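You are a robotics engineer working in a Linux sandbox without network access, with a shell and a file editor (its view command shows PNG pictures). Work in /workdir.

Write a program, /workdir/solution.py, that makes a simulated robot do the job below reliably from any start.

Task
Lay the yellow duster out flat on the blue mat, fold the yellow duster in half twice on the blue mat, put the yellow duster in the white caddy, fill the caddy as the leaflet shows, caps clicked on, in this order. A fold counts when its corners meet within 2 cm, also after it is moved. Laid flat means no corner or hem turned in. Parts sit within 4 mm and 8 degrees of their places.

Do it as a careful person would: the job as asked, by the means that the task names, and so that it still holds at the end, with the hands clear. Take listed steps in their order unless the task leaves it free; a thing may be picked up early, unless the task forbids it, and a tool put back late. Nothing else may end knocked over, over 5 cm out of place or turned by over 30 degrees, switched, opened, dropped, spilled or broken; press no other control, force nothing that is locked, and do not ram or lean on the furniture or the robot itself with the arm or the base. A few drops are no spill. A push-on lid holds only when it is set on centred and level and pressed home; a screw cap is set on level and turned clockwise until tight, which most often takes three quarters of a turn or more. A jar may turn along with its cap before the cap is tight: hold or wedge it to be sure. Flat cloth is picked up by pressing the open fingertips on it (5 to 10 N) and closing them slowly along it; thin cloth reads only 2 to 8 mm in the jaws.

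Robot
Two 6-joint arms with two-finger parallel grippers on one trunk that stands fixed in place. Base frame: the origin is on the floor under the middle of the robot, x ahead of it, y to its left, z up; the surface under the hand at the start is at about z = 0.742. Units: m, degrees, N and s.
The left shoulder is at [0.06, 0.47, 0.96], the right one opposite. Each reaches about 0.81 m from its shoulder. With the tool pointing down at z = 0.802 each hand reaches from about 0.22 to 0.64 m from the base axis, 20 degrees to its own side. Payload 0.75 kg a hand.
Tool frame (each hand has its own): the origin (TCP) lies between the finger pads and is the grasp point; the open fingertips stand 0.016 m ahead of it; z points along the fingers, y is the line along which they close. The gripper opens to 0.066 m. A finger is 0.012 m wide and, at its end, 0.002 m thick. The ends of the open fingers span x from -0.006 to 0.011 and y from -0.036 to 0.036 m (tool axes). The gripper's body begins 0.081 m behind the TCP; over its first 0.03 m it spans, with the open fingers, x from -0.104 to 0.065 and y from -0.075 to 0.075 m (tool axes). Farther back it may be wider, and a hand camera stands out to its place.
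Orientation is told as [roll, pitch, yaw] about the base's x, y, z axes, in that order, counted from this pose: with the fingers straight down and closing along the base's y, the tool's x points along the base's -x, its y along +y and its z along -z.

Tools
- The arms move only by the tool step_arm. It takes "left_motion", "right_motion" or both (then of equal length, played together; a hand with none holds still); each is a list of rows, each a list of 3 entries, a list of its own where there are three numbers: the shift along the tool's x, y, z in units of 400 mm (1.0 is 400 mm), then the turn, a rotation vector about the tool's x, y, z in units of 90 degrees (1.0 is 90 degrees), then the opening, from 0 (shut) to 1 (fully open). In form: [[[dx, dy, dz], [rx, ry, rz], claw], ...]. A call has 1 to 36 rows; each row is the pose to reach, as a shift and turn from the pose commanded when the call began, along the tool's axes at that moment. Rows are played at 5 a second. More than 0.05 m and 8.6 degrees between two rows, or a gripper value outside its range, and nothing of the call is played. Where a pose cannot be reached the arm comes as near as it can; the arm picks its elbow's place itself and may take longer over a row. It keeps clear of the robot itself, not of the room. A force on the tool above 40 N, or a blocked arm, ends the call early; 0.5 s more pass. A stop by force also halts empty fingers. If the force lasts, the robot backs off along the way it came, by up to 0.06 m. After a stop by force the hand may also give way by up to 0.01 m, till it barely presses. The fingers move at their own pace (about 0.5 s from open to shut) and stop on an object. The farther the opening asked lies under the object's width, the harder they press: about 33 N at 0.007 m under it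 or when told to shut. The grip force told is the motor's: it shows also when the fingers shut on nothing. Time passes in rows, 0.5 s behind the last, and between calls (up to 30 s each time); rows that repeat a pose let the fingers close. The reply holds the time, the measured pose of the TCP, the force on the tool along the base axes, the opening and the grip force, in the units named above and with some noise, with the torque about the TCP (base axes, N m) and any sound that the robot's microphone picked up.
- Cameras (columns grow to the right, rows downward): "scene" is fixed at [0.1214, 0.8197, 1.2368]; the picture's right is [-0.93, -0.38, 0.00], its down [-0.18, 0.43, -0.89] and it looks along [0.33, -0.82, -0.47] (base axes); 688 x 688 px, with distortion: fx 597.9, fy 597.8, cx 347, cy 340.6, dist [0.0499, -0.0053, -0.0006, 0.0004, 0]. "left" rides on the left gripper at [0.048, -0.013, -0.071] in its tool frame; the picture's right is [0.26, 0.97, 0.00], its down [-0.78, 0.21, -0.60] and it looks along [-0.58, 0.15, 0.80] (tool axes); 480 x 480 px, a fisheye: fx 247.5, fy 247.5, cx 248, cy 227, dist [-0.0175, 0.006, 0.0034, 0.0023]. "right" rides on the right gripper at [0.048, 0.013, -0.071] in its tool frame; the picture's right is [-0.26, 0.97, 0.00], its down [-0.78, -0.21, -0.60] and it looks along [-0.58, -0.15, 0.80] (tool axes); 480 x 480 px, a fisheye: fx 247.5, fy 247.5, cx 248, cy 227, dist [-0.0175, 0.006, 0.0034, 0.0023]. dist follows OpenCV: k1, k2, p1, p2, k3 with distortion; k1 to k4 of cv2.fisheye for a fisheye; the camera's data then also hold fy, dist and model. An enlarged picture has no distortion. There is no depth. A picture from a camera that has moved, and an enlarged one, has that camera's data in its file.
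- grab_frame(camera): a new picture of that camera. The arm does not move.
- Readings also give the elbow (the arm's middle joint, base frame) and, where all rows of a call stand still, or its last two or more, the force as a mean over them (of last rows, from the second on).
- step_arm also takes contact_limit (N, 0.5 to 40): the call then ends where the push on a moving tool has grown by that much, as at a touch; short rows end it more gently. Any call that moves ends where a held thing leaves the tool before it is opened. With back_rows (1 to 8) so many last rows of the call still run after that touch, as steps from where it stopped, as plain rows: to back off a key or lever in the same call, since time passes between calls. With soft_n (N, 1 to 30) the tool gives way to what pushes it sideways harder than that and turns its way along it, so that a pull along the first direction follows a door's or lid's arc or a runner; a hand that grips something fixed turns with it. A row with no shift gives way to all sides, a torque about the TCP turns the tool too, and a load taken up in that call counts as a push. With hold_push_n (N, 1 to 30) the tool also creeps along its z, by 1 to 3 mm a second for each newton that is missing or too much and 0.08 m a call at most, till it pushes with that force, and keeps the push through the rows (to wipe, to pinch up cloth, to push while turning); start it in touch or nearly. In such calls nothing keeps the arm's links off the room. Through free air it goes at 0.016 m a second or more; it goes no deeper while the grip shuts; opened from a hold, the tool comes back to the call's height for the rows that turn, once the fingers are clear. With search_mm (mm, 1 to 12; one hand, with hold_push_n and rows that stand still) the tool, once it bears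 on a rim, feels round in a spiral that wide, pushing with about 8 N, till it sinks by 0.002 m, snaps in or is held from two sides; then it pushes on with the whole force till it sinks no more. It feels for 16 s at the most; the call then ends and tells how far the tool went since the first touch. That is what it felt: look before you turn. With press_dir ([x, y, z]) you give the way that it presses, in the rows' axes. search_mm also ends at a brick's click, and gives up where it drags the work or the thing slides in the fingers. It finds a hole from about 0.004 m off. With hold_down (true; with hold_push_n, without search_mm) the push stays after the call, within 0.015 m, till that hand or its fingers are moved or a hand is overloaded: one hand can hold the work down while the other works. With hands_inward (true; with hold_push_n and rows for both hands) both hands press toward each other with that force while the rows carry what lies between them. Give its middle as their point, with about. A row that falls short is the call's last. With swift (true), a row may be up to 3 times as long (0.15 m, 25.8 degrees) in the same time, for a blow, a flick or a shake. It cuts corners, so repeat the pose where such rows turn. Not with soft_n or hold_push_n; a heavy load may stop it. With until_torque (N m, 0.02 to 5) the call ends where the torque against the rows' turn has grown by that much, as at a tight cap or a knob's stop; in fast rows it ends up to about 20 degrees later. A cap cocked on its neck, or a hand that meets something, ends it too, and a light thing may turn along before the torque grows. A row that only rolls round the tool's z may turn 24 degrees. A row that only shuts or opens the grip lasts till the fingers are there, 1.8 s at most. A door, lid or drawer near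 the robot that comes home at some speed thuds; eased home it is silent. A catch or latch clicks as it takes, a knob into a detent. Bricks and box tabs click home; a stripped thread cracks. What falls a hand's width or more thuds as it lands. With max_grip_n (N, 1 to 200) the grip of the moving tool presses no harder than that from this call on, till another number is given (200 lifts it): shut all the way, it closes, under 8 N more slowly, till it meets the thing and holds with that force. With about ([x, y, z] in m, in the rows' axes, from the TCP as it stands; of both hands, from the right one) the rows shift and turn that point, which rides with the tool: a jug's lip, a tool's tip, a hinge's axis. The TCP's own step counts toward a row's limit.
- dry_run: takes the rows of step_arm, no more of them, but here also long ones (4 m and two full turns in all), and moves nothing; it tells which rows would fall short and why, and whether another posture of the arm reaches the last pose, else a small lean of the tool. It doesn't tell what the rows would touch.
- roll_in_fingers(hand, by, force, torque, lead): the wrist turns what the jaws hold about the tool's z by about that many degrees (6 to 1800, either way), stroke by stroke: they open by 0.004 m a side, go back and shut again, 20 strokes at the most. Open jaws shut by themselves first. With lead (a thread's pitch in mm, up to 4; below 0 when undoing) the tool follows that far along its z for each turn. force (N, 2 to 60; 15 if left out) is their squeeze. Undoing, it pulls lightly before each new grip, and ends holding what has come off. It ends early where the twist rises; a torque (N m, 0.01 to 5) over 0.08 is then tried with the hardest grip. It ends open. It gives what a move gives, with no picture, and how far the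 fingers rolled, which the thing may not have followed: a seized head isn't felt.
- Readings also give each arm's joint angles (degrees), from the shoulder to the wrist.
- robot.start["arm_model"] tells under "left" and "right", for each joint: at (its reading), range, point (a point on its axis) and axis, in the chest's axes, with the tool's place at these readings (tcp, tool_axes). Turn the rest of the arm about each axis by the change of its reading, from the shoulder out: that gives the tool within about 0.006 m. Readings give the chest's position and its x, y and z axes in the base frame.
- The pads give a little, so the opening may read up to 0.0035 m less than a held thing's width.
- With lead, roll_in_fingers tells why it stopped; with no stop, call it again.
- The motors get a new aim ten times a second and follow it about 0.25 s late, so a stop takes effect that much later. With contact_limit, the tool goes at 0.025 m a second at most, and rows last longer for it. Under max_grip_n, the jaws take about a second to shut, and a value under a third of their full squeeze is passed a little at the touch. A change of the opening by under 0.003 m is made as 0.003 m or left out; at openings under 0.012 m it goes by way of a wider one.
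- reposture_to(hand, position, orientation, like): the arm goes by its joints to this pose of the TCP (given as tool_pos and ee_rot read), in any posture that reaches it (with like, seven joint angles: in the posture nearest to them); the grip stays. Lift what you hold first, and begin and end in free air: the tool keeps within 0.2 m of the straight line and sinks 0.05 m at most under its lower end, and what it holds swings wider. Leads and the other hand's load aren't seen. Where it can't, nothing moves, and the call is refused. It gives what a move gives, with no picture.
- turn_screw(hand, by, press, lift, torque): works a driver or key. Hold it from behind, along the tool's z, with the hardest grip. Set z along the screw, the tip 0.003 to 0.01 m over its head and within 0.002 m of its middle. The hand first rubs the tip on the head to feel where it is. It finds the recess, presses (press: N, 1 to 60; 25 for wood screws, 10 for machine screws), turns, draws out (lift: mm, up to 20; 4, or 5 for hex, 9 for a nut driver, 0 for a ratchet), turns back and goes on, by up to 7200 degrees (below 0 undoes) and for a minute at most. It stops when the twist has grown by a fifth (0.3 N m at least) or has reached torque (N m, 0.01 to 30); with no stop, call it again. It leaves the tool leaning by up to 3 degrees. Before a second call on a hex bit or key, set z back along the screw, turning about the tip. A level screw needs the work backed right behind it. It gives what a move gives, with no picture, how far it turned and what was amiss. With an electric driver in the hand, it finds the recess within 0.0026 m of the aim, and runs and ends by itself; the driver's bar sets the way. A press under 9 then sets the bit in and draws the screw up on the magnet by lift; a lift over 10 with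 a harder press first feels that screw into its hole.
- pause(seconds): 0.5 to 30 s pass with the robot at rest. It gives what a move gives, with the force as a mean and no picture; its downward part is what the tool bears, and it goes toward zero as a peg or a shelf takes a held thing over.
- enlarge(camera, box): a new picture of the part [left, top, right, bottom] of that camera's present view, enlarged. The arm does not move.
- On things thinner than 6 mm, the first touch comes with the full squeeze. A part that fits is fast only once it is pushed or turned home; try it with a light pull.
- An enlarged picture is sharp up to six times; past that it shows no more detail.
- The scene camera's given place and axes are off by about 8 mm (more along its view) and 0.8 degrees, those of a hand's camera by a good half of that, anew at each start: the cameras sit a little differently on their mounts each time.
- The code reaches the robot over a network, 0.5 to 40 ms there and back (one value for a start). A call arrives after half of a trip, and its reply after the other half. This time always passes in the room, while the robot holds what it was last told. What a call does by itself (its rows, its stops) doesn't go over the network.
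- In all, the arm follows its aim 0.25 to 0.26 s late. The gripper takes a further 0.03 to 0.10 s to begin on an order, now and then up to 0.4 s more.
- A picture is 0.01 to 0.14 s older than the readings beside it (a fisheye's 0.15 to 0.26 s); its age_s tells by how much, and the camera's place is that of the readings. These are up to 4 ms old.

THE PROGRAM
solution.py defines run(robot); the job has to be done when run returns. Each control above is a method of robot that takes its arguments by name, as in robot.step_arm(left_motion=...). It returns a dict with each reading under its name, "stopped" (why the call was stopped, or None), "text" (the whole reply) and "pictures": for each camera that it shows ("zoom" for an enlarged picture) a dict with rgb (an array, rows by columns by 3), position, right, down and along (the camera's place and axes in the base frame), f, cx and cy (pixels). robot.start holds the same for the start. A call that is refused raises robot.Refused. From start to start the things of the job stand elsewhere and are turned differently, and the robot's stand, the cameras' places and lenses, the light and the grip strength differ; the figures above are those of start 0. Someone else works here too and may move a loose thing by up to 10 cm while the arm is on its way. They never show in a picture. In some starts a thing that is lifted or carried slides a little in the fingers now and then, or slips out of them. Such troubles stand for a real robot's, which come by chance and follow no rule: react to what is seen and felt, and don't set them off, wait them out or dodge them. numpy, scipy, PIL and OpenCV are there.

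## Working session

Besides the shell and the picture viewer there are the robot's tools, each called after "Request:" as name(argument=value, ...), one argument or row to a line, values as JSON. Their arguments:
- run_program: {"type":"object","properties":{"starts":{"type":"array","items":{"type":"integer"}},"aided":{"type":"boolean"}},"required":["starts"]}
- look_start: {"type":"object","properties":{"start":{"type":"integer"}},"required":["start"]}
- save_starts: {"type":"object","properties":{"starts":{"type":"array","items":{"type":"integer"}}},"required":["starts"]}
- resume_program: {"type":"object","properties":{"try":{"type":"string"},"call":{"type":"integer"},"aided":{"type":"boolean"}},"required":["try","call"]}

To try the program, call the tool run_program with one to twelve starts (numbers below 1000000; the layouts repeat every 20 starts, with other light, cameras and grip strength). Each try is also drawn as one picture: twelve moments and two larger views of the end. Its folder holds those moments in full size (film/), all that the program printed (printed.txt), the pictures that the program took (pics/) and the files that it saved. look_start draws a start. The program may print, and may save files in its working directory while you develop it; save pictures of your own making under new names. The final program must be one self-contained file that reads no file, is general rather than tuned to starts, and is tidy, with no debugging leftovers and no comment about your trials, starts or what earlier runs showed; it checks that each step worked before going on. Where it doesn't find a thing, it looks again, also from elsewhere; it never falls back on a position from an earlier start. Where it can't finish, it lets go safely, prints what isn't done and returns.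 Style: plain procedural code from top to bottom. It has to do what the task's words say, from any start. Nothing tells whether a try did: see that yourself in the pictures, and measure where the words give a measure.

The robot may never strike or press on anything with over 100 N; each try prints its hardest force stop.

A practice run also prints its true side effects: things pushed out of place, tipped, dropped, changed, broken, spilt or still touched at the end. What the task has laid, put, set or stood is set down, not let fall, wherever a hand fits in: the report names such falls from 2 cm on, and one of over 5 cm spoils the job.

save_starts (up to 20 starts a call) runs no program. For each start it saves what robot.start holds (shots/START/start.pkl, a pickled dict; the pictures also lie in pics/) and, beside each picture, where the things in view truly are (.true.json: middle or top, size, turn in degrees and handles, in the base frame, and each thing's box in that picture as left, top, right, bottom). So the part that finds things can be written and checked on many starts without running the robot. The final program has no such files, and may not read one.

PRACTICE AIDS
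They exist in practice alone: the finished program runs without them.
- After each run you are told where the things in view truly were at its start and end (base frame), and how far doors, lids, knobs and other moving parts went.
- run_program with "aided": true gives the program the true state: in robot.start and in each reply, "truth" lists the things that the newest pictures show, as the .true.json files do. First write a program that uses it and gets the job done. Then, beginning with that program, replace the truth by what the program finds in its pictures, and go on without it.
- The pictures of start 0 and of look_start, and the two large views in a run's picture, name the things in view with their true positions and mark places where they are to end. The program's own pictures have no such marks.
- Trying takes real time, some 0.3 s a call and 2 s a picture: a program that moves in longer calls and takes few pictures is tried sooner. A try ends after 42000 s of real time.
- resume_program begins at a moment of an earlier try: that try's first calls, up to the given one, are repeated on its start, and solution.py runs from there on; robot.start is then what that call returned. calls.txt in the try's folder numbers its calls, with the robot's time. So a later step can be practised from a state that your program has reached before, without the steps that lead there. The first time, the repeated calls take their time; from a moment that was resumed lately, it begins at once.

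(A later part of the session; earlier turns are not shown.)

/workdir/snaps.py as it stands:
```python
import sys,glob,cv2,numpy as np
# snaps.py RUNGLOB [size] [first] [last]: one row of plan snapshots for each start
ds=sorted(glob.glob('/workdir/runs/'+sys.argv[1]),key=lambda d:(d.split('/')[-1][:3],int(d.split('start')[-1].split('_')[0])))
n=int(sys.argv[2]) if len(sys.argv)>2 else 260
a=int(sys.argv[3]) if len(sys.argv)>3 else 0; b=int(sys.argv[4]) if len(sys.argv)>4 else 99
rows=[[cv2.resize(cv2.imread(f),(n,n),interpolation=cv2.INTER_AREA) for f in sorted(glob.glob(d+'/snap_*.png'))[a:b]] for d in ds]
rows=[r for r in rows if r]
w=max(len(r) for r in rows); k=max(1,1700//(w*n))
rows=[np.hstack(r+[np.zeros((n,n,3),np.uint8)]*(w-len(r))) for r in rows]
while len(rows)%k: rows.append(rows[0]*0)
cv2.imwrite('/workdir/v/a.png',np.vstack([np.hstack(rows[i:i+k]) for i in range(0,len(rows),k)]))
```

```bash
cd /workdir && python3 snaps.py '010_*' 170 0 12; ls runs/010_start606 runs/010_start606/pics | head -120; cat runs/010_start606/dbg.txt | cut -c1-220
```

```text
runs/010_start606:
calls.txt
ck_FOLD1.pkl
ck_FOLD2.pkl
ck_cal.pkl
ck_s0.pkl
ck_s1.pkl
ck_s2.pkl
ck_s3.pkl
ck_s4.pkl
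ck_s5.pkl
cloth_0029.pkl
cloth_0043.pkl
cloth_0060.pkl
cloth_0077.pkl
cloth_0090.pkl
cloth_0107.pkl
cloth_0120.pkl
cloth_0133.pkl
cloth_0147.pkl
cloth_0160.pkl
dbg.txt
film
film.png
log.pkl
pics
printed.txt
snap_0029.png
snap_0043.png
snap_0060.png
snap_0077.png
snap_0090.png
snap_0107.png
snap_0120.png
snap_0133.png
snap_0147.png
snap_0160.png
solution.py

runs/010_start606/pics:
000_left.json
000_left.png
000_right.json
000_right.png
000_scene.json
000_scene.png
004_left.json
004_left.png
005_right.json
005_right.png
006_scene.json
006_scene.png
008_left.json
008_left.png
009_right.json
009_right.png
012_left.json
012_left.png
013_right.json
013_right.png
015_left.json
015_left.png
016_right.json
016_right.png
018_left.json
018_left.png
019_right.json
019_right.png
022_left.json
022_left.png
023_right.json
023_right.png
025_left.json
025_left.png
026_right.json
026_right.png
027_zoom.json
027_zoom.png
030_zoom.json
030_zoom.png
032_zoom.json
032_zoom.png
047_zoom.json
047_zoom.png
048_zoom.json
048_zoom.png
049_zoom.json
049_zoom.png
069_zoom.json
069_zoom.png
070_zoom.json
070_zoom.png
071_zoom.json
071_zoom.png
091_zoom.json
091_zoom.png
092_zoom.json
092_zoom.png
093_zoom.json
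093_zoom.png
106_zoom.json
106_zoom.png
107_zoom.json
107_zoom.png
108_zoom.json
108_zoom.png
126_zoom.json
126_zoom.png
127_zoom.json
127_zoom.png
128_zoom.json
128_zoom.png
142_zoom.json
142_zoom.png
143_zoom.json
143_zoom.png
144_zoom.json
144_zoom.png
157_zoom.json
157_zoom.png
[24 18s] CHECKPOINT cal 24
[24 18s] {'grip': 20, 'turn': 45, 'short': 0.0, 'inset': 0.017, 'slack': 0.016, 'mid': 0.045, 'second': 'hang', 'skew': 35, 'roll': 4, 'outside': 0.006, 'put': 'edge'}
[33 32s] pinched 2.6 ('l', 4.9, 0.0024, 19.2)
[34 33s] lifted ('l', 0.0024, 19.7)
[43 49s] CHECKPOINT s0 43
[43 49s] area 0.386 0.34 [245.0, 254.0, 64.0, 119.0, 65.0, 311.0]
[47 58s] pinched 2.8 ('l', 6.7, 0.0019, 20.2) ('r', 8.6, 0.0024, 19.9)
[48 59s] lifted ('l', 0.0019, 19.7) ('r', 0.0022, 18.6)
[51 64s] STOP stopped in row 12 (left hand): the force on the tool changed by as much as was asked; the commanded pose now lies on the row's line, as far along as the tool got
[51 67s] taut 0.35976562834097564 (0.0019, [-2.0, 0.4, -1.7]) (0.0019, [-2.8, -1.3, -3.5])
[54 72s] laid 0.06 (0.0019, [-0.5, 0.2, -1.0]) (0.0019, [0.9, 0.2, -0.3])
[60 78s] CHECKPOINT s1 60
[60 78s] area 0.605 0.52 [298.0, 301.0, 121.0, 230.0, 109.0, 350.0]
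[64 87s] pinched 2.9 ('l', 9.8, 0.0116, 18.3) ('r', 3.3, 0.0024, 20.7)
[65 88s] lifted ('l', 0.0116, 18.9) ('r', 0.0022, 20.1)
[68 93s] STOP stopped in row 8 (left hand): the force on the tool changed by as much as was asked; the commanded pose now lies on the row's line, as far along as the tool got
[68 95s] taut 0.28868253703519925 (0.0116, [-2.6, 1.1, -3.7]) (0.0022, [-2.9, -1.1, -3.5])
[71 101s] laid 0.0 (0.0116, [-0.3, 1.2, 0.1]) (0.0022, [0.5, -2.3, -2.9])
[77 107s] CHECKPOINT s2 77
[77 107s] area 0.971 0.86 [300.0, 262.0, 315.0, 218.0, 386.0, 391.0]
[81 115s] pinched 2.8 ('l', 9.9, 0.0019, 19.6) ('r', 14.5, 0.0024, 20.0)
[82 116s] lifted ('l', 0.0019, 19.4) ('r', 0.0024, 20.2)
[84 124s] laid 0.0 (0.0016, [-0.3, -1.2, 0.8]) (0.0019, [-0.5, 0.9, 0.8])
[90 129s] CHECKPOINT s3 90
[90 129s] area 1.027 0.93 [316.0, 312.0, 284.0, 291.0, 438.0, 411.0]
[94 137s] pinched 2.8 ('l', 11.3, 0.0024, 20.6) ('r', 14.9, 0.0024, 20.4)
[95 138s] lifted ('l', 0.0024, 20.5) ('r', 0.0024, 20.2)
[98 142s] STOP stopped in row 5 (right hand): the force on the tool changed by as much as was asked; the commanded pose now lies on the row's line, as far along as the tool got
[98 144s] taut 0.25555832950778845 (0.0024, [-2.1, 1.4, -2.8]) (0.0024, [-2.7, -0.7, -3.5])
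[101 149s] laid 0.0 (0.0024, [2.0, 1.5, -0.7]) (0.0024, [-0.1, -0.6, -1.8])
[107 154s] CHECKPOINT s4 107
[107 154s] area 0.928 0.83 [302.0, 217.0, 296.0, 267.0, 372.0, 392.0]
[111 162s] pinched 2.8 ('l', 10.9, 0.0016, 21.0) ('r', 10.6, 0.0016, 19.9)
[112 163s] lifted ('l', 0.0014, 20.6) ('r', 0.0016, 20.5)
[114 171s] laid 0.0 (0.0005, [-0.3, -2.0, 1.6]) (0.0014, [-0.6, 0.3, -0.6])
[120 176s] CHECKPOINT s5 120
[120 176s] area 1.091 1.0 [309.0, 316.0, 317.0, 306.0, 446.0, 436.0]
[124 188s] pinched 3.4 ('l', 8.8, 0.0024, 20.5) ('r', 7.8, 0.0024, 20.0)
[125 189s] lifted ('l', 0.0024, 20.3) ('r', 0.0024, 20.2)
[126 193s] hang open 0.12 top 0.932 [[0.631, 0.062, 0.785], [0.317, 0.085, 0.771], [0.312, 0.09, 0.771], [0.625, 0.103, 0.796]]
[127 196s] laid 0.0 (0.0024, [0.4, -3.3, 0.1]) (0.0024, [-0.4, -0.2, -0.2])
[133 202s] FOLD1 True [317.0, 15.0, 316.0, 18.0, 318.0, 314.0]
[133 202s] CHECKPOINT FOLD1 133
[137 210s] pinched 3.6 ('l', 8.4, 0.0027, 20.2) ('r', 14.2, 0.0024, 21.4)
[138 212s] lifted ('l', 0.0027, 19.5) ('r', 0.0024, 20.5)
[138 212s] lean 30 0.016
[140 214s] hang open 0.12 top 0.939 [[0.541, 0.028, 0.784], [0.51, 0.029, 0.782], [0.471, 0.037, 0.799], [0.567, 0.019, 0.809]]
[140 214s] lean 30 0.016
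[141 216s] laid 0.0 (0.0027, [2.8, 3.8, -2.1]) (0.0024, [1.3, -3.5, -1.8])
[147 222s] FOLD2 True [11.0, 27.0, 37.0, 16.0, 36.0, 20.0]
[147 222s] CHECKPOINT FOLD2 147
[148 225s] put edge 90
[152 233s] pinched 3.9 ('r', 13.9, 0.0032, 20.5)
[153 234s] lifted ('r', 0.003, 19.7)
[154 239s] over open 0.11 top 0.962 [[0.566, -0.348, 0.777], [0.552, -0.363, 0.786], [0.532, -0.346, 0.784], [0.584, -0.366, 0.793]]
[160 248s] CADDY [42.0, 32.0, 54.0, 24.0, 45.0, 40.0]
[160 248s] wall 2162
```

View /workdir/start0/pics/000_scene.png

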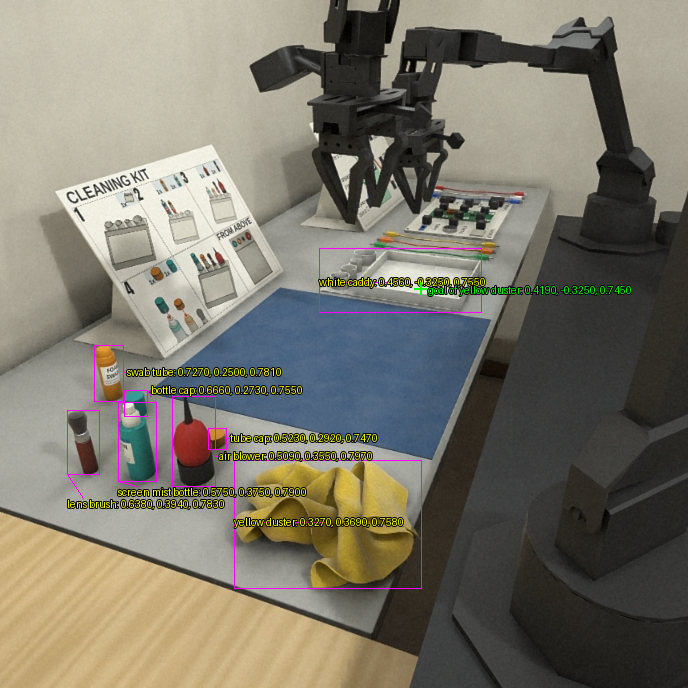

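View /workdir/v/a.png

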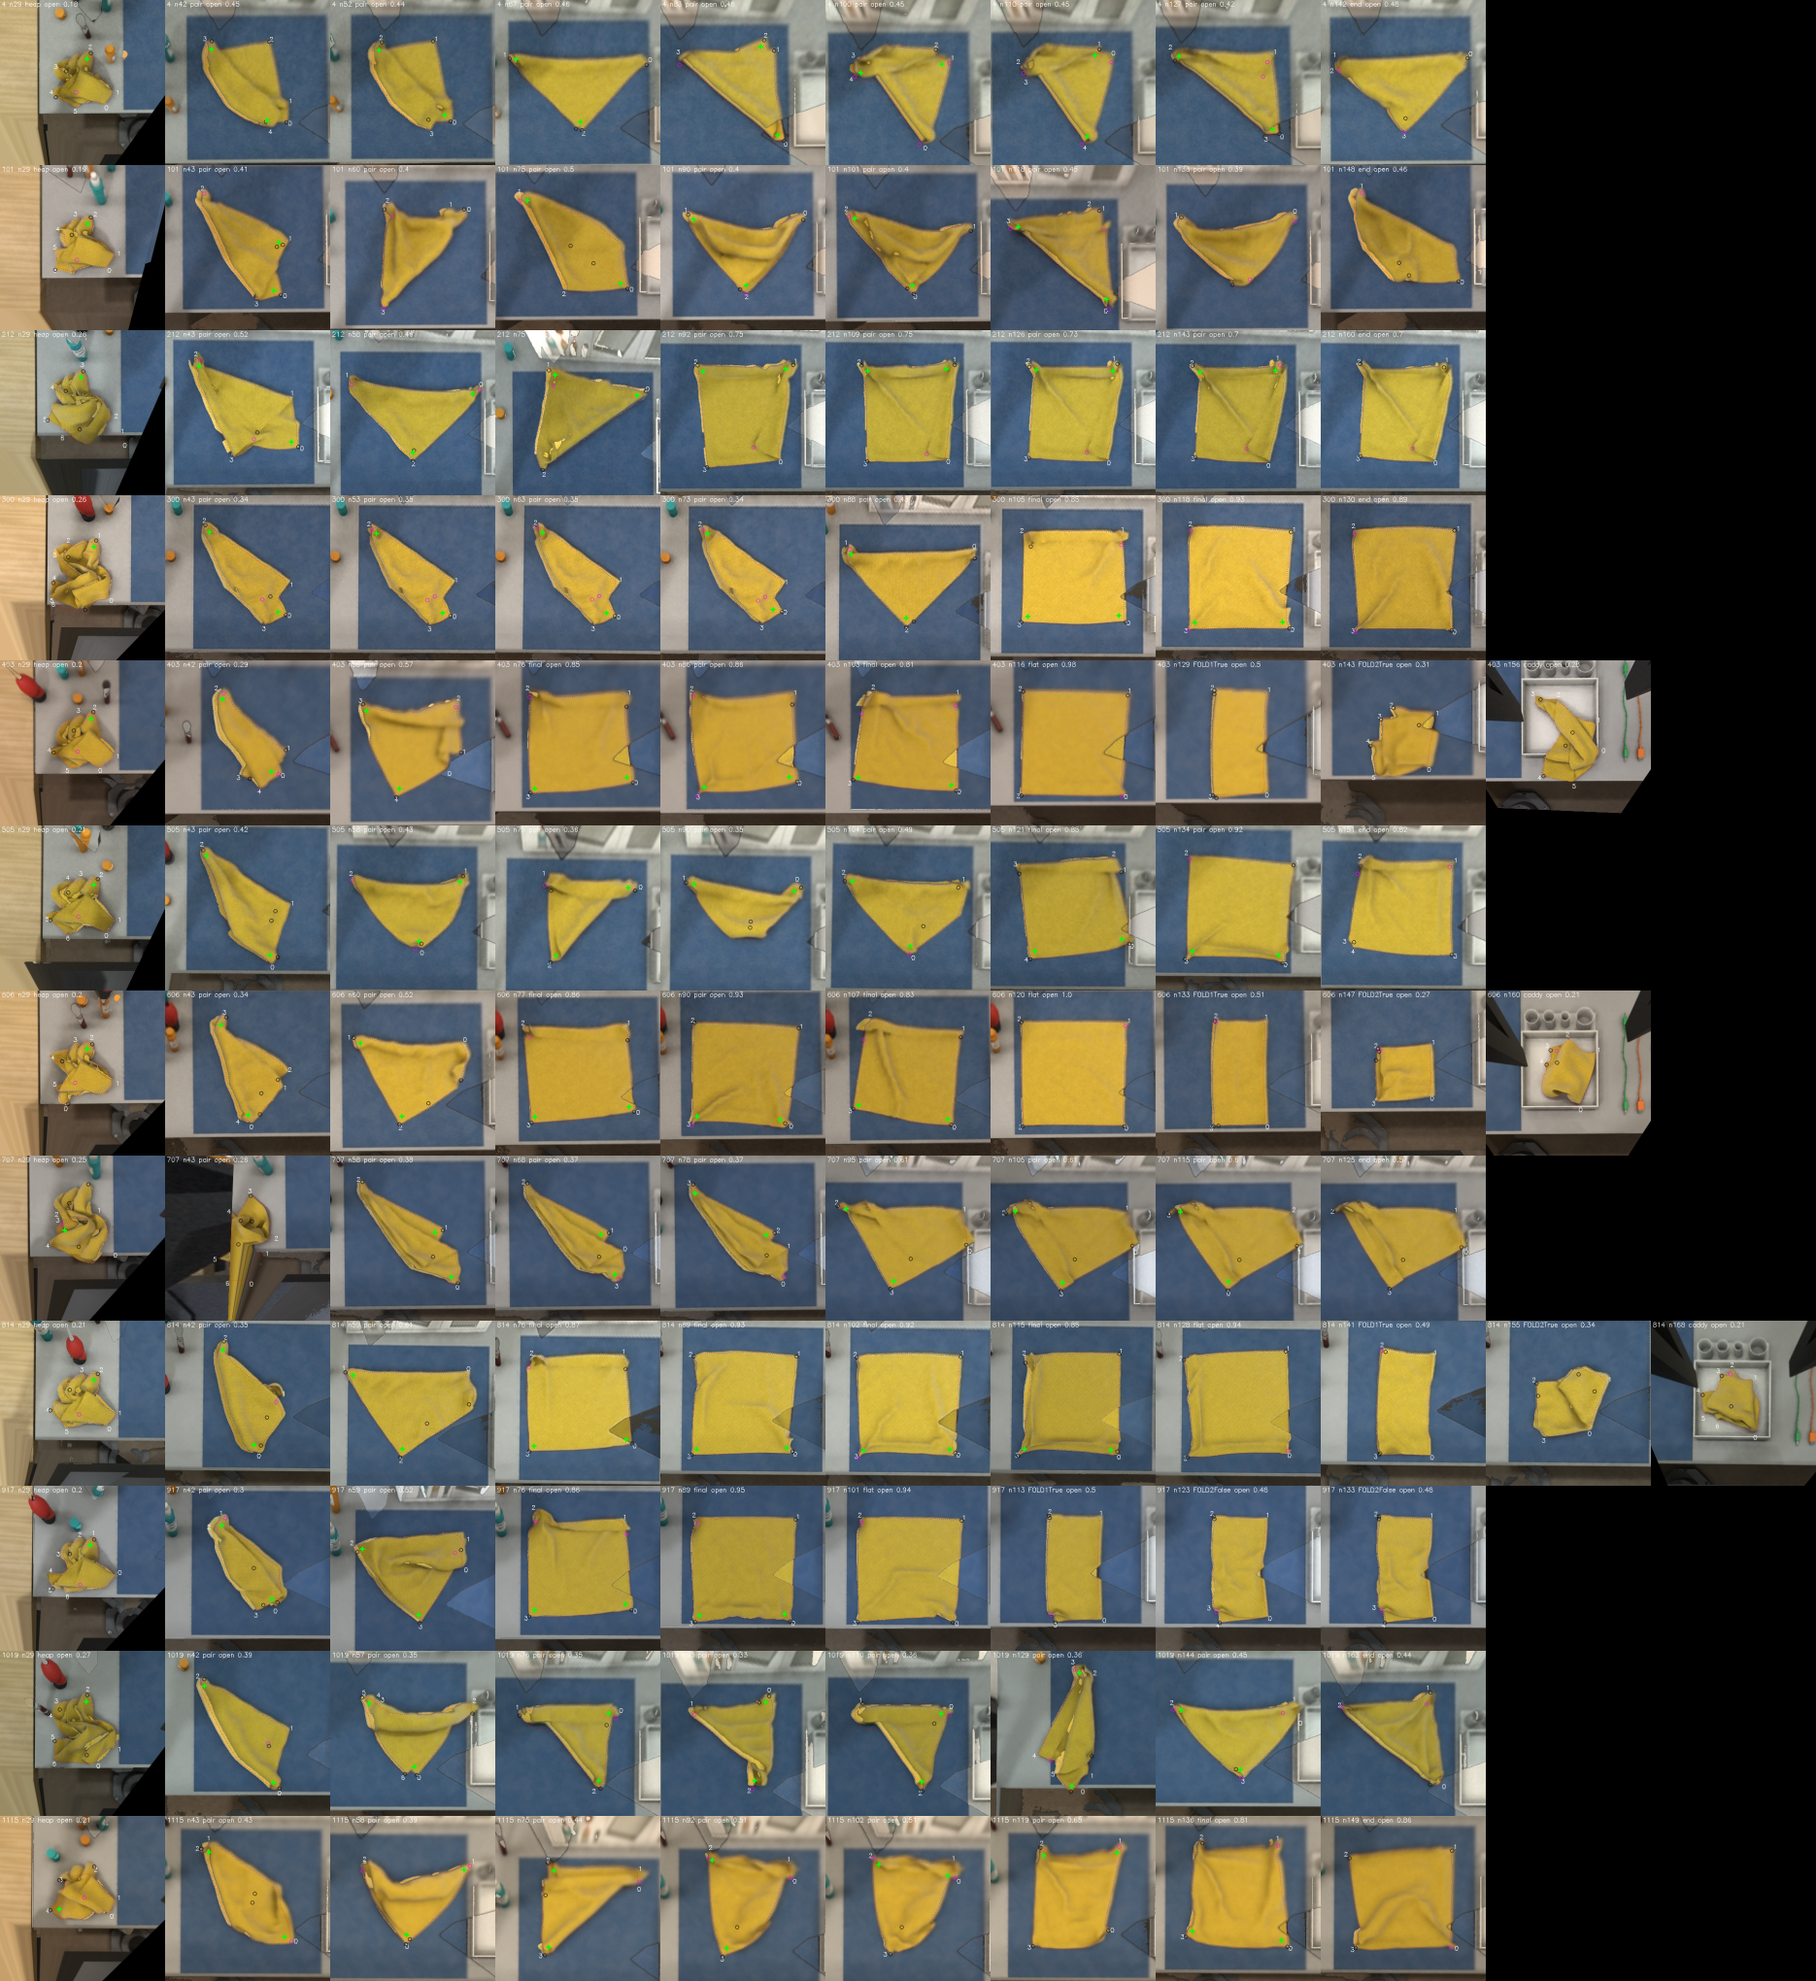

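```bash
cd /workdir && cat dev/an9.py; python3 dev/an9.py '010_*' | cut -c1-200 | head -40; python3 snaps.py '009_*' 180 0 9
```

```text
import sys,glob; sys.path.insert(0,'/workdir/dev')
from sol import *
# every pinch: true corners near it (along ridge, across, z), width, and how close they are to the hand's release point afterwards
for d in sorted(glob.glob('/workdir/runs/'+sys.argv[1]),key=lambda d:(d.split('/')[-1][:3],int(d.split('start')[-1]))):
    log,vs=load_run(d.split('/')[-1]); cs=[(int(f[-8:-4]),pickle.load(open(f,'rb'))) for f in sorted(glob.glob(d+'/cloth_*.pkl'))]
    for (n,c),(n2,c2) in zip(cs,cs[1:]):
        for h in HANDS:
            es=[i for i in range(n,n2) if log[i]['call']=='step_arm' and h+'_motion' in log[i]['kw']]
            shut=[i for i in es if log[i]['kw'][h+'_motion'][-1][2]==0]
            if not shut: continue
            e=log[shut[0]]; p,R,_=e['aim'][h]; tip=p+R@TIP; rel=log[shut[-1]]['aim'][h]; rel=rel[0]+rel[1]@TIP
            near=np.flatnonzero(norm(c['true'][:,:2]-tip[:2])<0.07)
            if len(near)<2: continue
            f=direction(yaw_of(R))
            print(d.split('/')[-1],n,h[0],'tilt %2.0f w %.1f'%(np.degrees(np.arccos(-R[2,2])),log[shut[min(1,len(shut)-1)]][h+'_grip_width']*1000),
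              *['| %3.0f %3.0f z%2.0f -> %3.0f'%((c['true'][k,:2]-tip[:2])@f*1000,cross(f,c['true'][k,:2]-tip[:2])*1000,(c['true'][k,2]-MAT_Z)*1000,norm(c2['true'][k,:2]-rel[:2])*1000) for k in near],'open',c2['open'])
010_start4 42 r tilt 18 w 0.0 |  -2   6 z 3 ->   9 | -16 -56 z 3 ->  58 open 0.44
010_start4 52 r tilt 18 w 1.4 |  31  41 z 3 -> 261 | -25   4 z 3 ->  20 open 0.46
010_start4 67 r tilt 18 w 2.2 | -17  17 z 7 ->  66 | -26   0 z 1 ->  38 open 0.46
010_start4 83 r tilt 38 w 2.5 |  14 -18 z 5 ->  20 | -27 -35 z 3 ->  68 open 0.45
010_start4 100 r tilt 35 w 0.4 |   3 -22 z15 ->  19 |  43  19 z 9 ->  47 open 0.45
010_start4 110 r tilt 43 w 2.2 | -39 -37 z14 ->  42 |  11 -20 z 9 ->   4 open 0.42
010_start101 29 l tilt 18 w 2.4 | -54  16 z-1 -> 235 |  22   5 z 1 ->  38 open 0.41
010_start101 43 l tilt 25 w 4.6 |  -8 -11 z 6 ->   6 |  10 -11 z 1 ->  36 open 0.4
010_start101 90 r tilt 38 w 0.0 |  -1  22 z 5 ->  13 | -21  15 z17 ->  24 open 0.4
010_start101 101 r tilt 38 w 4.2 |  -1  19 z 2 ->  80 | -26   9 z 1 ->  22 open 0.45
010_start212 29 l tilt 18 w 11.8 | -18  59 z-1 -> 259 |  13 -15 z-1 ->  21 open 0.52
010_start212 58 l tilt 18 w 3.4 |   6  -3 z 2 ->  38 | -26   1 z 1 ->  85 open 0.51
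010_start212 75 l tilt 25 w 1.9 | -32  -3 z16 -> 283 |  10  20 z10 ->  19 open 0.75
010_start300 43 r tilt 18 w 0.0 |  57 -21 z22 ->  59 |  36 -38 z10 ->  54 | -27   1 z 2 ->  27 open 0.35
010_start300 53 r tilt 18 w 0.0 |  54 -26 z24 ->  60 |  36 -43 z11 ->  57 | -27   1 z 2 ->  26 open 0.35
010_start300 63 r tilt 18 w 0.0 |  55 -24 z24 ->  60 |  39 -42 z11 ->  58 | -27  -1 z 2 ->  31 open 0.34
010_start300 73 r tilt 18 w 2.1 |  50 -15 z24 -> 276 |  33 -31 z12 -> 248 | -29   0 z 3 ->  19 open 0.48
010_start300 88 r tilt 18 w 2.1 | -27   1 z 1 ->  24 | -10 -22 z 1 -> 390 open 0.85
010_start403 29 l tilt 18 w 2.4 | -48  40 z-1 -> 233 |  22  -1 z-1 ->  31 open 0.29
010_start403 42 r tilt 18 w 3.2 | -23  -1 z12 ->  25 |  55  40 z 1 -> 116 open 0.57
010_start403 143 r tilt 20 w 2.8 |  30   2 z 4 ->  10 |   5  49 z 1 -> 130 open 0.28
010_start505 58 l tilt 18 w 4.2 | -19  15 z15 ->  33 |  -9  -6 z 1 ->  18 open 0.36
010_start707 29 l tilt 18 w 9.5 | -62 -18 z-1 -> 339 |  21   2 z12 -> 322 open 0.26
010_start707 43 l tilt 18 w 2.3 |  21  -1 z 4 ->  30 | -45  47 z 5 -> 394 | -54  15 z 1 -> 283 open 0.38
010_start707 68 l tilt 25 w 0.0 |  27  -3 z 1 ->  27 | -26 -63 z 7 ->  60 open 0.37
010_start707 78 r tilt 18 w 1.7 | -26  -4 z 1 -> 288 |   7  60 z 6 -> 178 open 0.61
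010_start917 29 l tilt 18 w 2.6 | -41  55 z-1 -> 153 |  20  -8 z-1 ->  33 open 0.3
010_start917 42 r tilt 18 w 3.3 |  -9  29 z 5 ->  21 | -14 -14 z 1 ->   7 open 0.52
010_start1019 57 r tilt 18 w 5.4 | -11  35 z 1 ->  30 | -27   3 z 1 ->  25 open 0.35
010_start1019 76 r tilt 32 w 3.0 |  -6  35 z 4 ->  65 | -26   6 z14 ->  78 open 0.33
010_start1019 93 r tilt 45 w 3.2 |   8  18 z 2 ->  41 |  10 -18 z 4 ->  14 open 0.36
010_start1019 110 r tilt 35 w 3.4 | -34  15 z 4 -> 456 |  -0 -26 z15 -> 348 open 0.36
010_start1019 144 r tilt 18 w 3.9 | -28   3 z11 ->  82 |   4  14 z 1 ->  47 open 0.44
010_start1115 58 l tilt 18 w 3.2 | -14 -10 z 7 ->  65 | -28   2 z 1 ->  36 open 0.44
```

View /workdir/v/a.png

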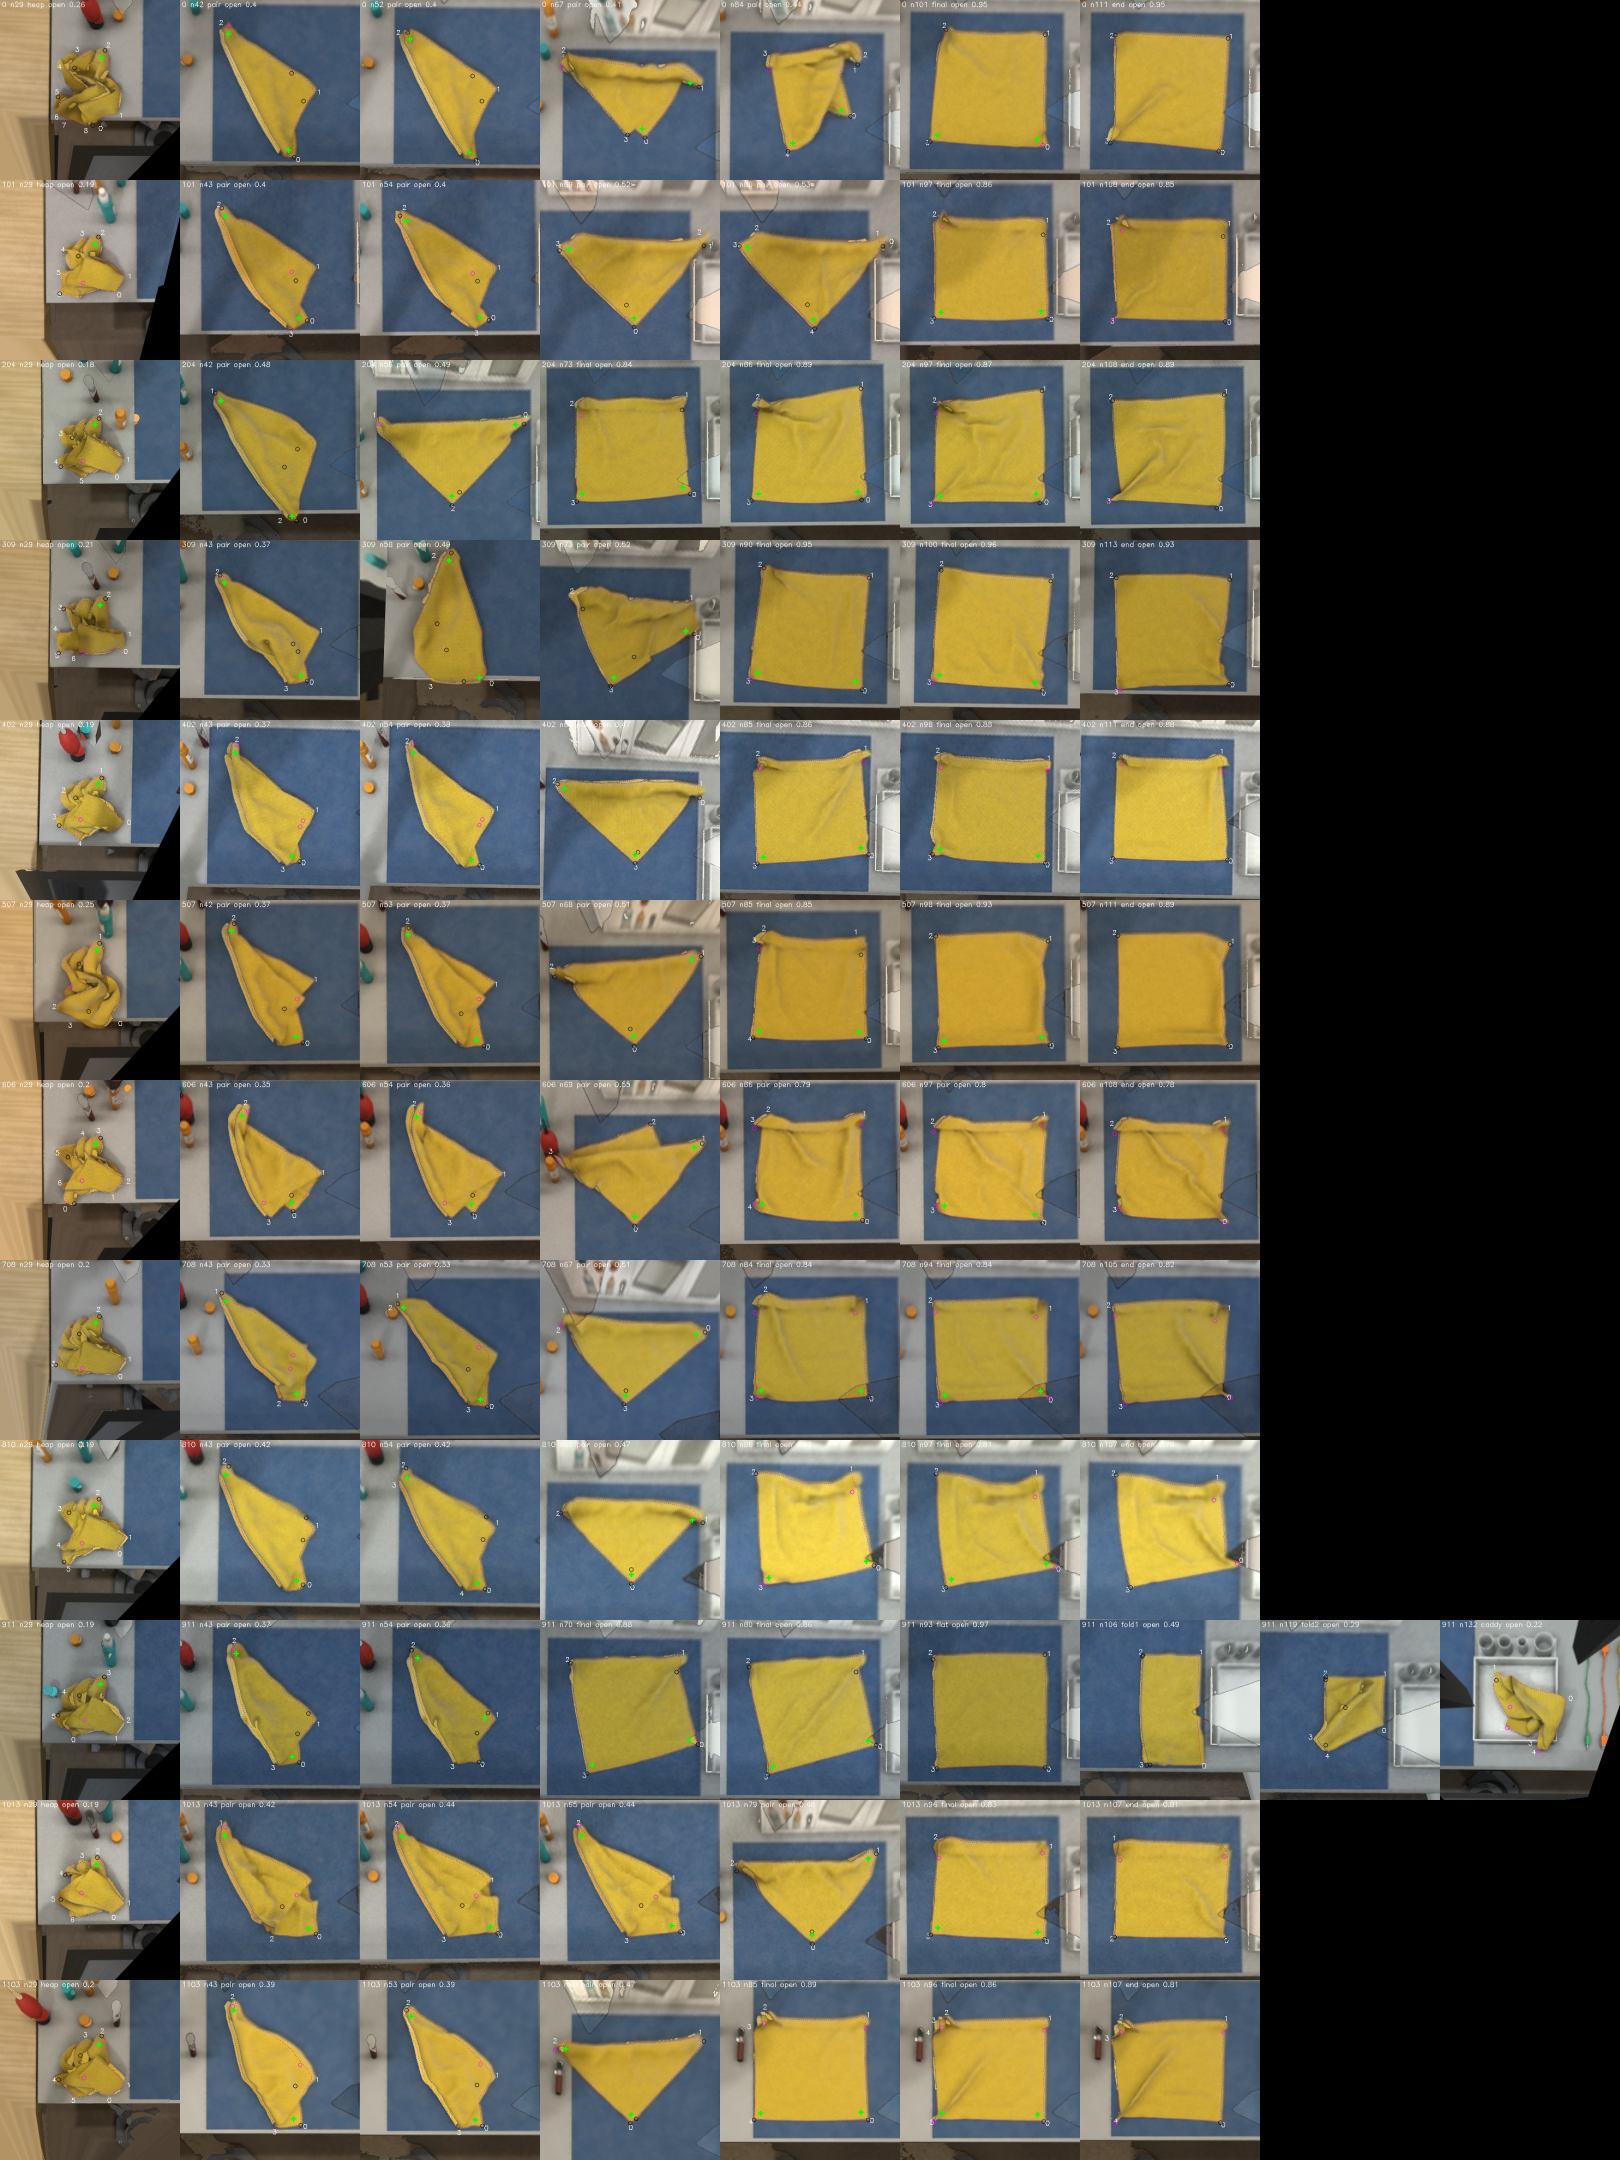

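```bash
cd /workdir && cat dev/mock.py; ls runs/009_start911/*.pkl; cat runs/009_start911/dbg.txt | tail -22 | cut -c1-250; grep -n "" runs/009_start911/calls.txt | sed -n 100,110p | cut -c1-150; grep FOLD1 runs/010_*/dbg.txt; python3 - <<'E'
import sys; sys.path.insert(0,'dev')
from sol import *
for f in ['010_start606/cloth_0133','010_start403/cloth_0129','009_start911/cloth_0106','010_start917/cloth_0113','010_start814/cloth_0141']:
    c=pickle.load(open('runs/'+f+'.pkl','rb')); print(f); print(c['true'].round(3).tolist(), c['corners'].round(3).tolist())
n,st=pickle.load(open('runs/009_start911/ck_f1.pkl','rb')); print(n, st.keys())
E
```

```text
# kinematic stand-in for checking code paths offline: python3 dev/mock.py
import sys; sys.path.insert(0,'/workdir/dev')
import sol
from sol import *
def mock(mat):
    log,vs=load_run('006_start4'); S['mat']=np.array([*mat,0.]); S['caddy']=S['mat']+[-.047,-.335,0]; S['parts']={}
    for h in HANDS: S['offset'][h]*=0
    def send(rows,**o):
        n=len(next(iter(rows.values()))); S['reply']['t']+=0.5+0.2*n
        for i in range(n):
            for h,r in rows.items():
                p,R,op=r[i]; q=inverse(h,p,R,S['joints'][h]); q=q+sag(h,q)-FRICTION*S['lead'][h]
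                if np.abs(q-S['joints'][h]).max()>0.6: print('   JUMP',h,np.degrees(S['joints'][h]).round(),np.degrees(q).round())
                S['joints'][h]=q; S['command'][h]=(p,R); S['reply'][h+'_grip_width']=max(op,0.002); S['reply'][h+'_grip_force']=30
                if norm(forward(h,inverse(h,p,R))[0]-p)>0.002: print('   UNREACH',h,p)
            g=arms_gap(*[(*pose(h),width(h)) for h in HANDS]); S['ming']=min(S.get('ming',1),g)
    global pinch
    if not hasattr(sol,'_p'): sol._p=sol.pinch
    def pinch(g): print('  ',[(h[0],int(np.degrees(np.arccos(-v[1][2,2]))),int(yaw_of(v[1])),round(np.degrees(v[1][2,1]))) for h,v in g.items()]); return sol._p(g)
    sol.pinch=pinch; sol.send=send; sol.look=lambda *a:None; sol.tcloth=lambda *a:None
    sol.dbg=lambda *a: print('  ',*a) if a[0] in('short','lean','put') else None
def fake(corners):
    c=np.array(corners,float); return dict(corners=c,centre=c.mean(0))
def rect(c,a,b): return fake([c+[-a,b],c+[-a,-b],c+[a,-b],c+[a,b]])
def step(name,f,*a):
    travel({h:survey_pose(h,work_centre()) for h in HANDS}); t=S['reply']['t']; S['ming']=1
    r=f(*a); print(name,bool(r),'t %.1f gap %.3f'%(S['reply']['t']-t,S['ming']))
if __name__=='__main__':
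  V.update(turn=45,mid=0.045,grip=15,inset=0.017,slack=0.008,skew=0,roll=4,outside=0.006)
  for mat in [(.466,-.09),(.466,.01),(.466,.11),(.516,.01),(.566,.11),(.566,-.04)]:
    mock(mat); print('MAT',mat); c=work_centre(); sq=rect(c,.15,.15)
    step('away',lambda:pinch(near_corner_poses(sq,.022)) and (spread_away() or 1))
    step('toward',lambda:pinch(near_corner_poses(sq,.017)) and (spread_toward() or 1))
    step('fold1',first_fold,sq); y=grip_of('left')[0][1]; s=np.sign(y); x=mat[0]-.218+.165
    for V['second'],V['skew'] in (('two',0),('hang',0),('hang',35)): step('fold2'+V['second'],second_fold,rect(np.array([x,y-s*.072]),.15,.072))
    x=max(mat[0]-.218+.03,.35)
    for V['put'] in ('stack','closed','edge'): step('put'+V['put'],put_away,rect(np.array([x+.075,y-s*.072]),.075,.072),np.array([x+.15,y-s*.145]))
runs/009_start911/ck_cal.pkl
runs/009_start911/ck_f1.pkl
runs/009_start911/ck_f2.pkl
runs/009_start911/ck_s0.pkl
runs/009_start911/ck_s1.pkl
runs/009_start911/ck_s2.pkl
runs/009_start911/ck_s3.pkl
runs/009_start911/ck_s4.pkl
runs/009_start911/cloth_0029.pkl
runs/009_start911/cloth_0043.pkl
runs/009_start911/cloth_0054.pkl
runs/009_start911/cloth_0070.pkl
runs/009_start911/cloth_0080.pkl
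runs/009_start911/cloth_0093.pkl
runs/009_start911/cloth_0106.pkl
runs/009_start911/cloth_0119.pkl
runs/009_start911/cloth_0132.pkl
runs/009_start911/log.pkl
[85 127s] lifted ('l', 0.0029, 4.6) ('r', 0.0018, 27.7)
[87 134s] laid (0.0029, array([0.7, 0.8, 2.3])) (0.0018, array([ 2. ,  0.2, -0.2]))
[93 140s] CHECKPOINT s4 93
[93 140s] area 1.064 0.97 [304.0, 312.0, 314.0, 302.0, 437.0, 434.0]
[97 154s] pinched 5.8 ('l', 12.4, 0.0047) ('r', 10.9, 0.005)
[98 156s] lifted ('l', 0.0022, 27.0) ('r', 0.0022, 26.6)
[99 160s] hang open 0.12 top 0.93 [[0.255, 0.006, 0.776], [0.261, 0.018, 0.777], [0.563, 0.001, 0.789], [0.565, -0.008, 0.776]]
[100 162s] laid (0.0022, array([-0.1, -1.6,  0.3])) (0.0022, array([ 3.9, -0.5,  6.5]))
[106 169s] FOLD1 [10.0, 307.0, 4.0, 303.0, 306.0, 304.0]
[106 169s] CHECKPOINT f1 106
[110 182s] pinched 5.7 ('r', 14.2, 0.0043)
[111 183s] lifted ('r', 0.0022, 26.9)
[112 186s] folded (0.0022, array([3.1, 1.2, 0.3]))
[113 186s] held open 0.29 top 0.792 [[0.369, -0.033, 0.744], [0.472, -0.084, 0.758], [0.551, -0.032, 0.744], [0.559, -0.033, 0.743]]
[119 192s] FOLD2 [119.0, 95.0, 7.0, 189.0, 182.0, 100.0]
[119 192s] CHECKPOINT f2 119
[120 195s] put stack 22
[124 206s] pinched 5.7 ('r', 11.1, 0.005)
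[125 207s] lifted ('r', 0.004, 4.5)
[126 211s] over open 0.13 top 1.012 [[0.314, -0.385, 0.77], [0.296, -0.416, 0.97], [0.357, -0.389, 0.977], [0.314, -0.334, 0.746]]
[132 219s] CADDY [146.0, 86.0, 135.0, 109.0, 229.0, 59.0]
[132 219s] wall 1614
100:100 162.2 s step_arm
101:101 164.5 s step_arm
102:102 165.6 s step_arm
103:103 168.8 s step_arm
104:104 168.8 s enlarge
105:105 168.9 s enlarge
106:106 168.9 s enlarge
107:107 171.4 s step_arm
108:108 174.2 s step_arm
109:109 175.9 s step_arm
110:110 181.6 s step_arm
runs/010_start403/dbg.txt:[129 194s] FOLD1 True [316.0, 14.0, 318.0, 11.0, 308.0, 326.0]
runs/010_start403/dbg.txt:[129 194s] CHECKPOINT FOLD1 129
runs/010_start606/dbg.txt:[133 202s] FOLD1 True [317.0, 15.0, 316.0, 18.0, 318.0, 314.0]
runs/010_start606/dbg.txt:[133 202s] CHECKPOINT FOLD1 133
runs/010_start814/dbg.txt:[141 223s] FOLD1 True [311.0, 9.0, 314.0, 18.0, 316.0, 309.0]
runs/010_start814/dbg.txt:[141 223s] CHECKPOINT FOLD1 141
runs/010_start917/dbg.txt:[113 174s] FOLD1 True [302.0, 33.0, 318.0, 7.0, 325.0, 295.0]
runs/010_start917/dbg.txt:[113 174s] CHECKPOINT FOLD1 113
010_start606/cloth_0133
[[0.624, 0.023, 0.743], [0.307, 0.013, 0.744], [0.306, 0.028, 0.743], [0.621, 0.019, 0.76]] [[0.311, 0.026], [0.313, -0.125], [0.625, -0.123], [0.619, 0.024]]
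010_start403/cloth_0129
[[0.659, 0.025, 0.743], [0.343, 0.019, 0.745], [0.351, 0.03, 0.744], [0.669, 0.025, 0.748]] [[0.362, -0.121], [0.661, -0.129], [0.668, 0.02], [0.357, 0.029]]
009_start911/cloth_0106
[[0.256, -0.054, 0.743], [0.254, -0.045, 0.747], [0.561, -0.035, 0.744], [0.558, -0.033, 0.743]] [[0.264, -0.04], [0.26, -0.192], [0.557, -0.188], [0.556, -0.036]]
010_start917/cloth_0113
[[0.618, 0.026, 0.745], [0.316, 0.019, 0.766], [0.293, 0.006, 0.746], [0.611, 0.024, 0.745]] [[0.301, 0.008], [0.307, -0.129], [0.613, -0.122], [0.61, 0.027]]
010_start814/cloth_0141
[[0.58, 0.016, 0.757], [0.269, 0.022, 0.75], [0.264, 0.024, 0.743], [0.578, 0.005, 0.743]] [[0.265, -0.123], [0.568, -0.132], [0.585, 0.01], [0.27, 0.026]]
106 dict_keys(['shoulder', 'offset', 'mount', 'mount_read', 'command', 'aim', 'lead', 'trim', 'joints', 'lens', 'gain', 'scene_fix', 'parts', 'reply', 'mat', 'caddy'])
```

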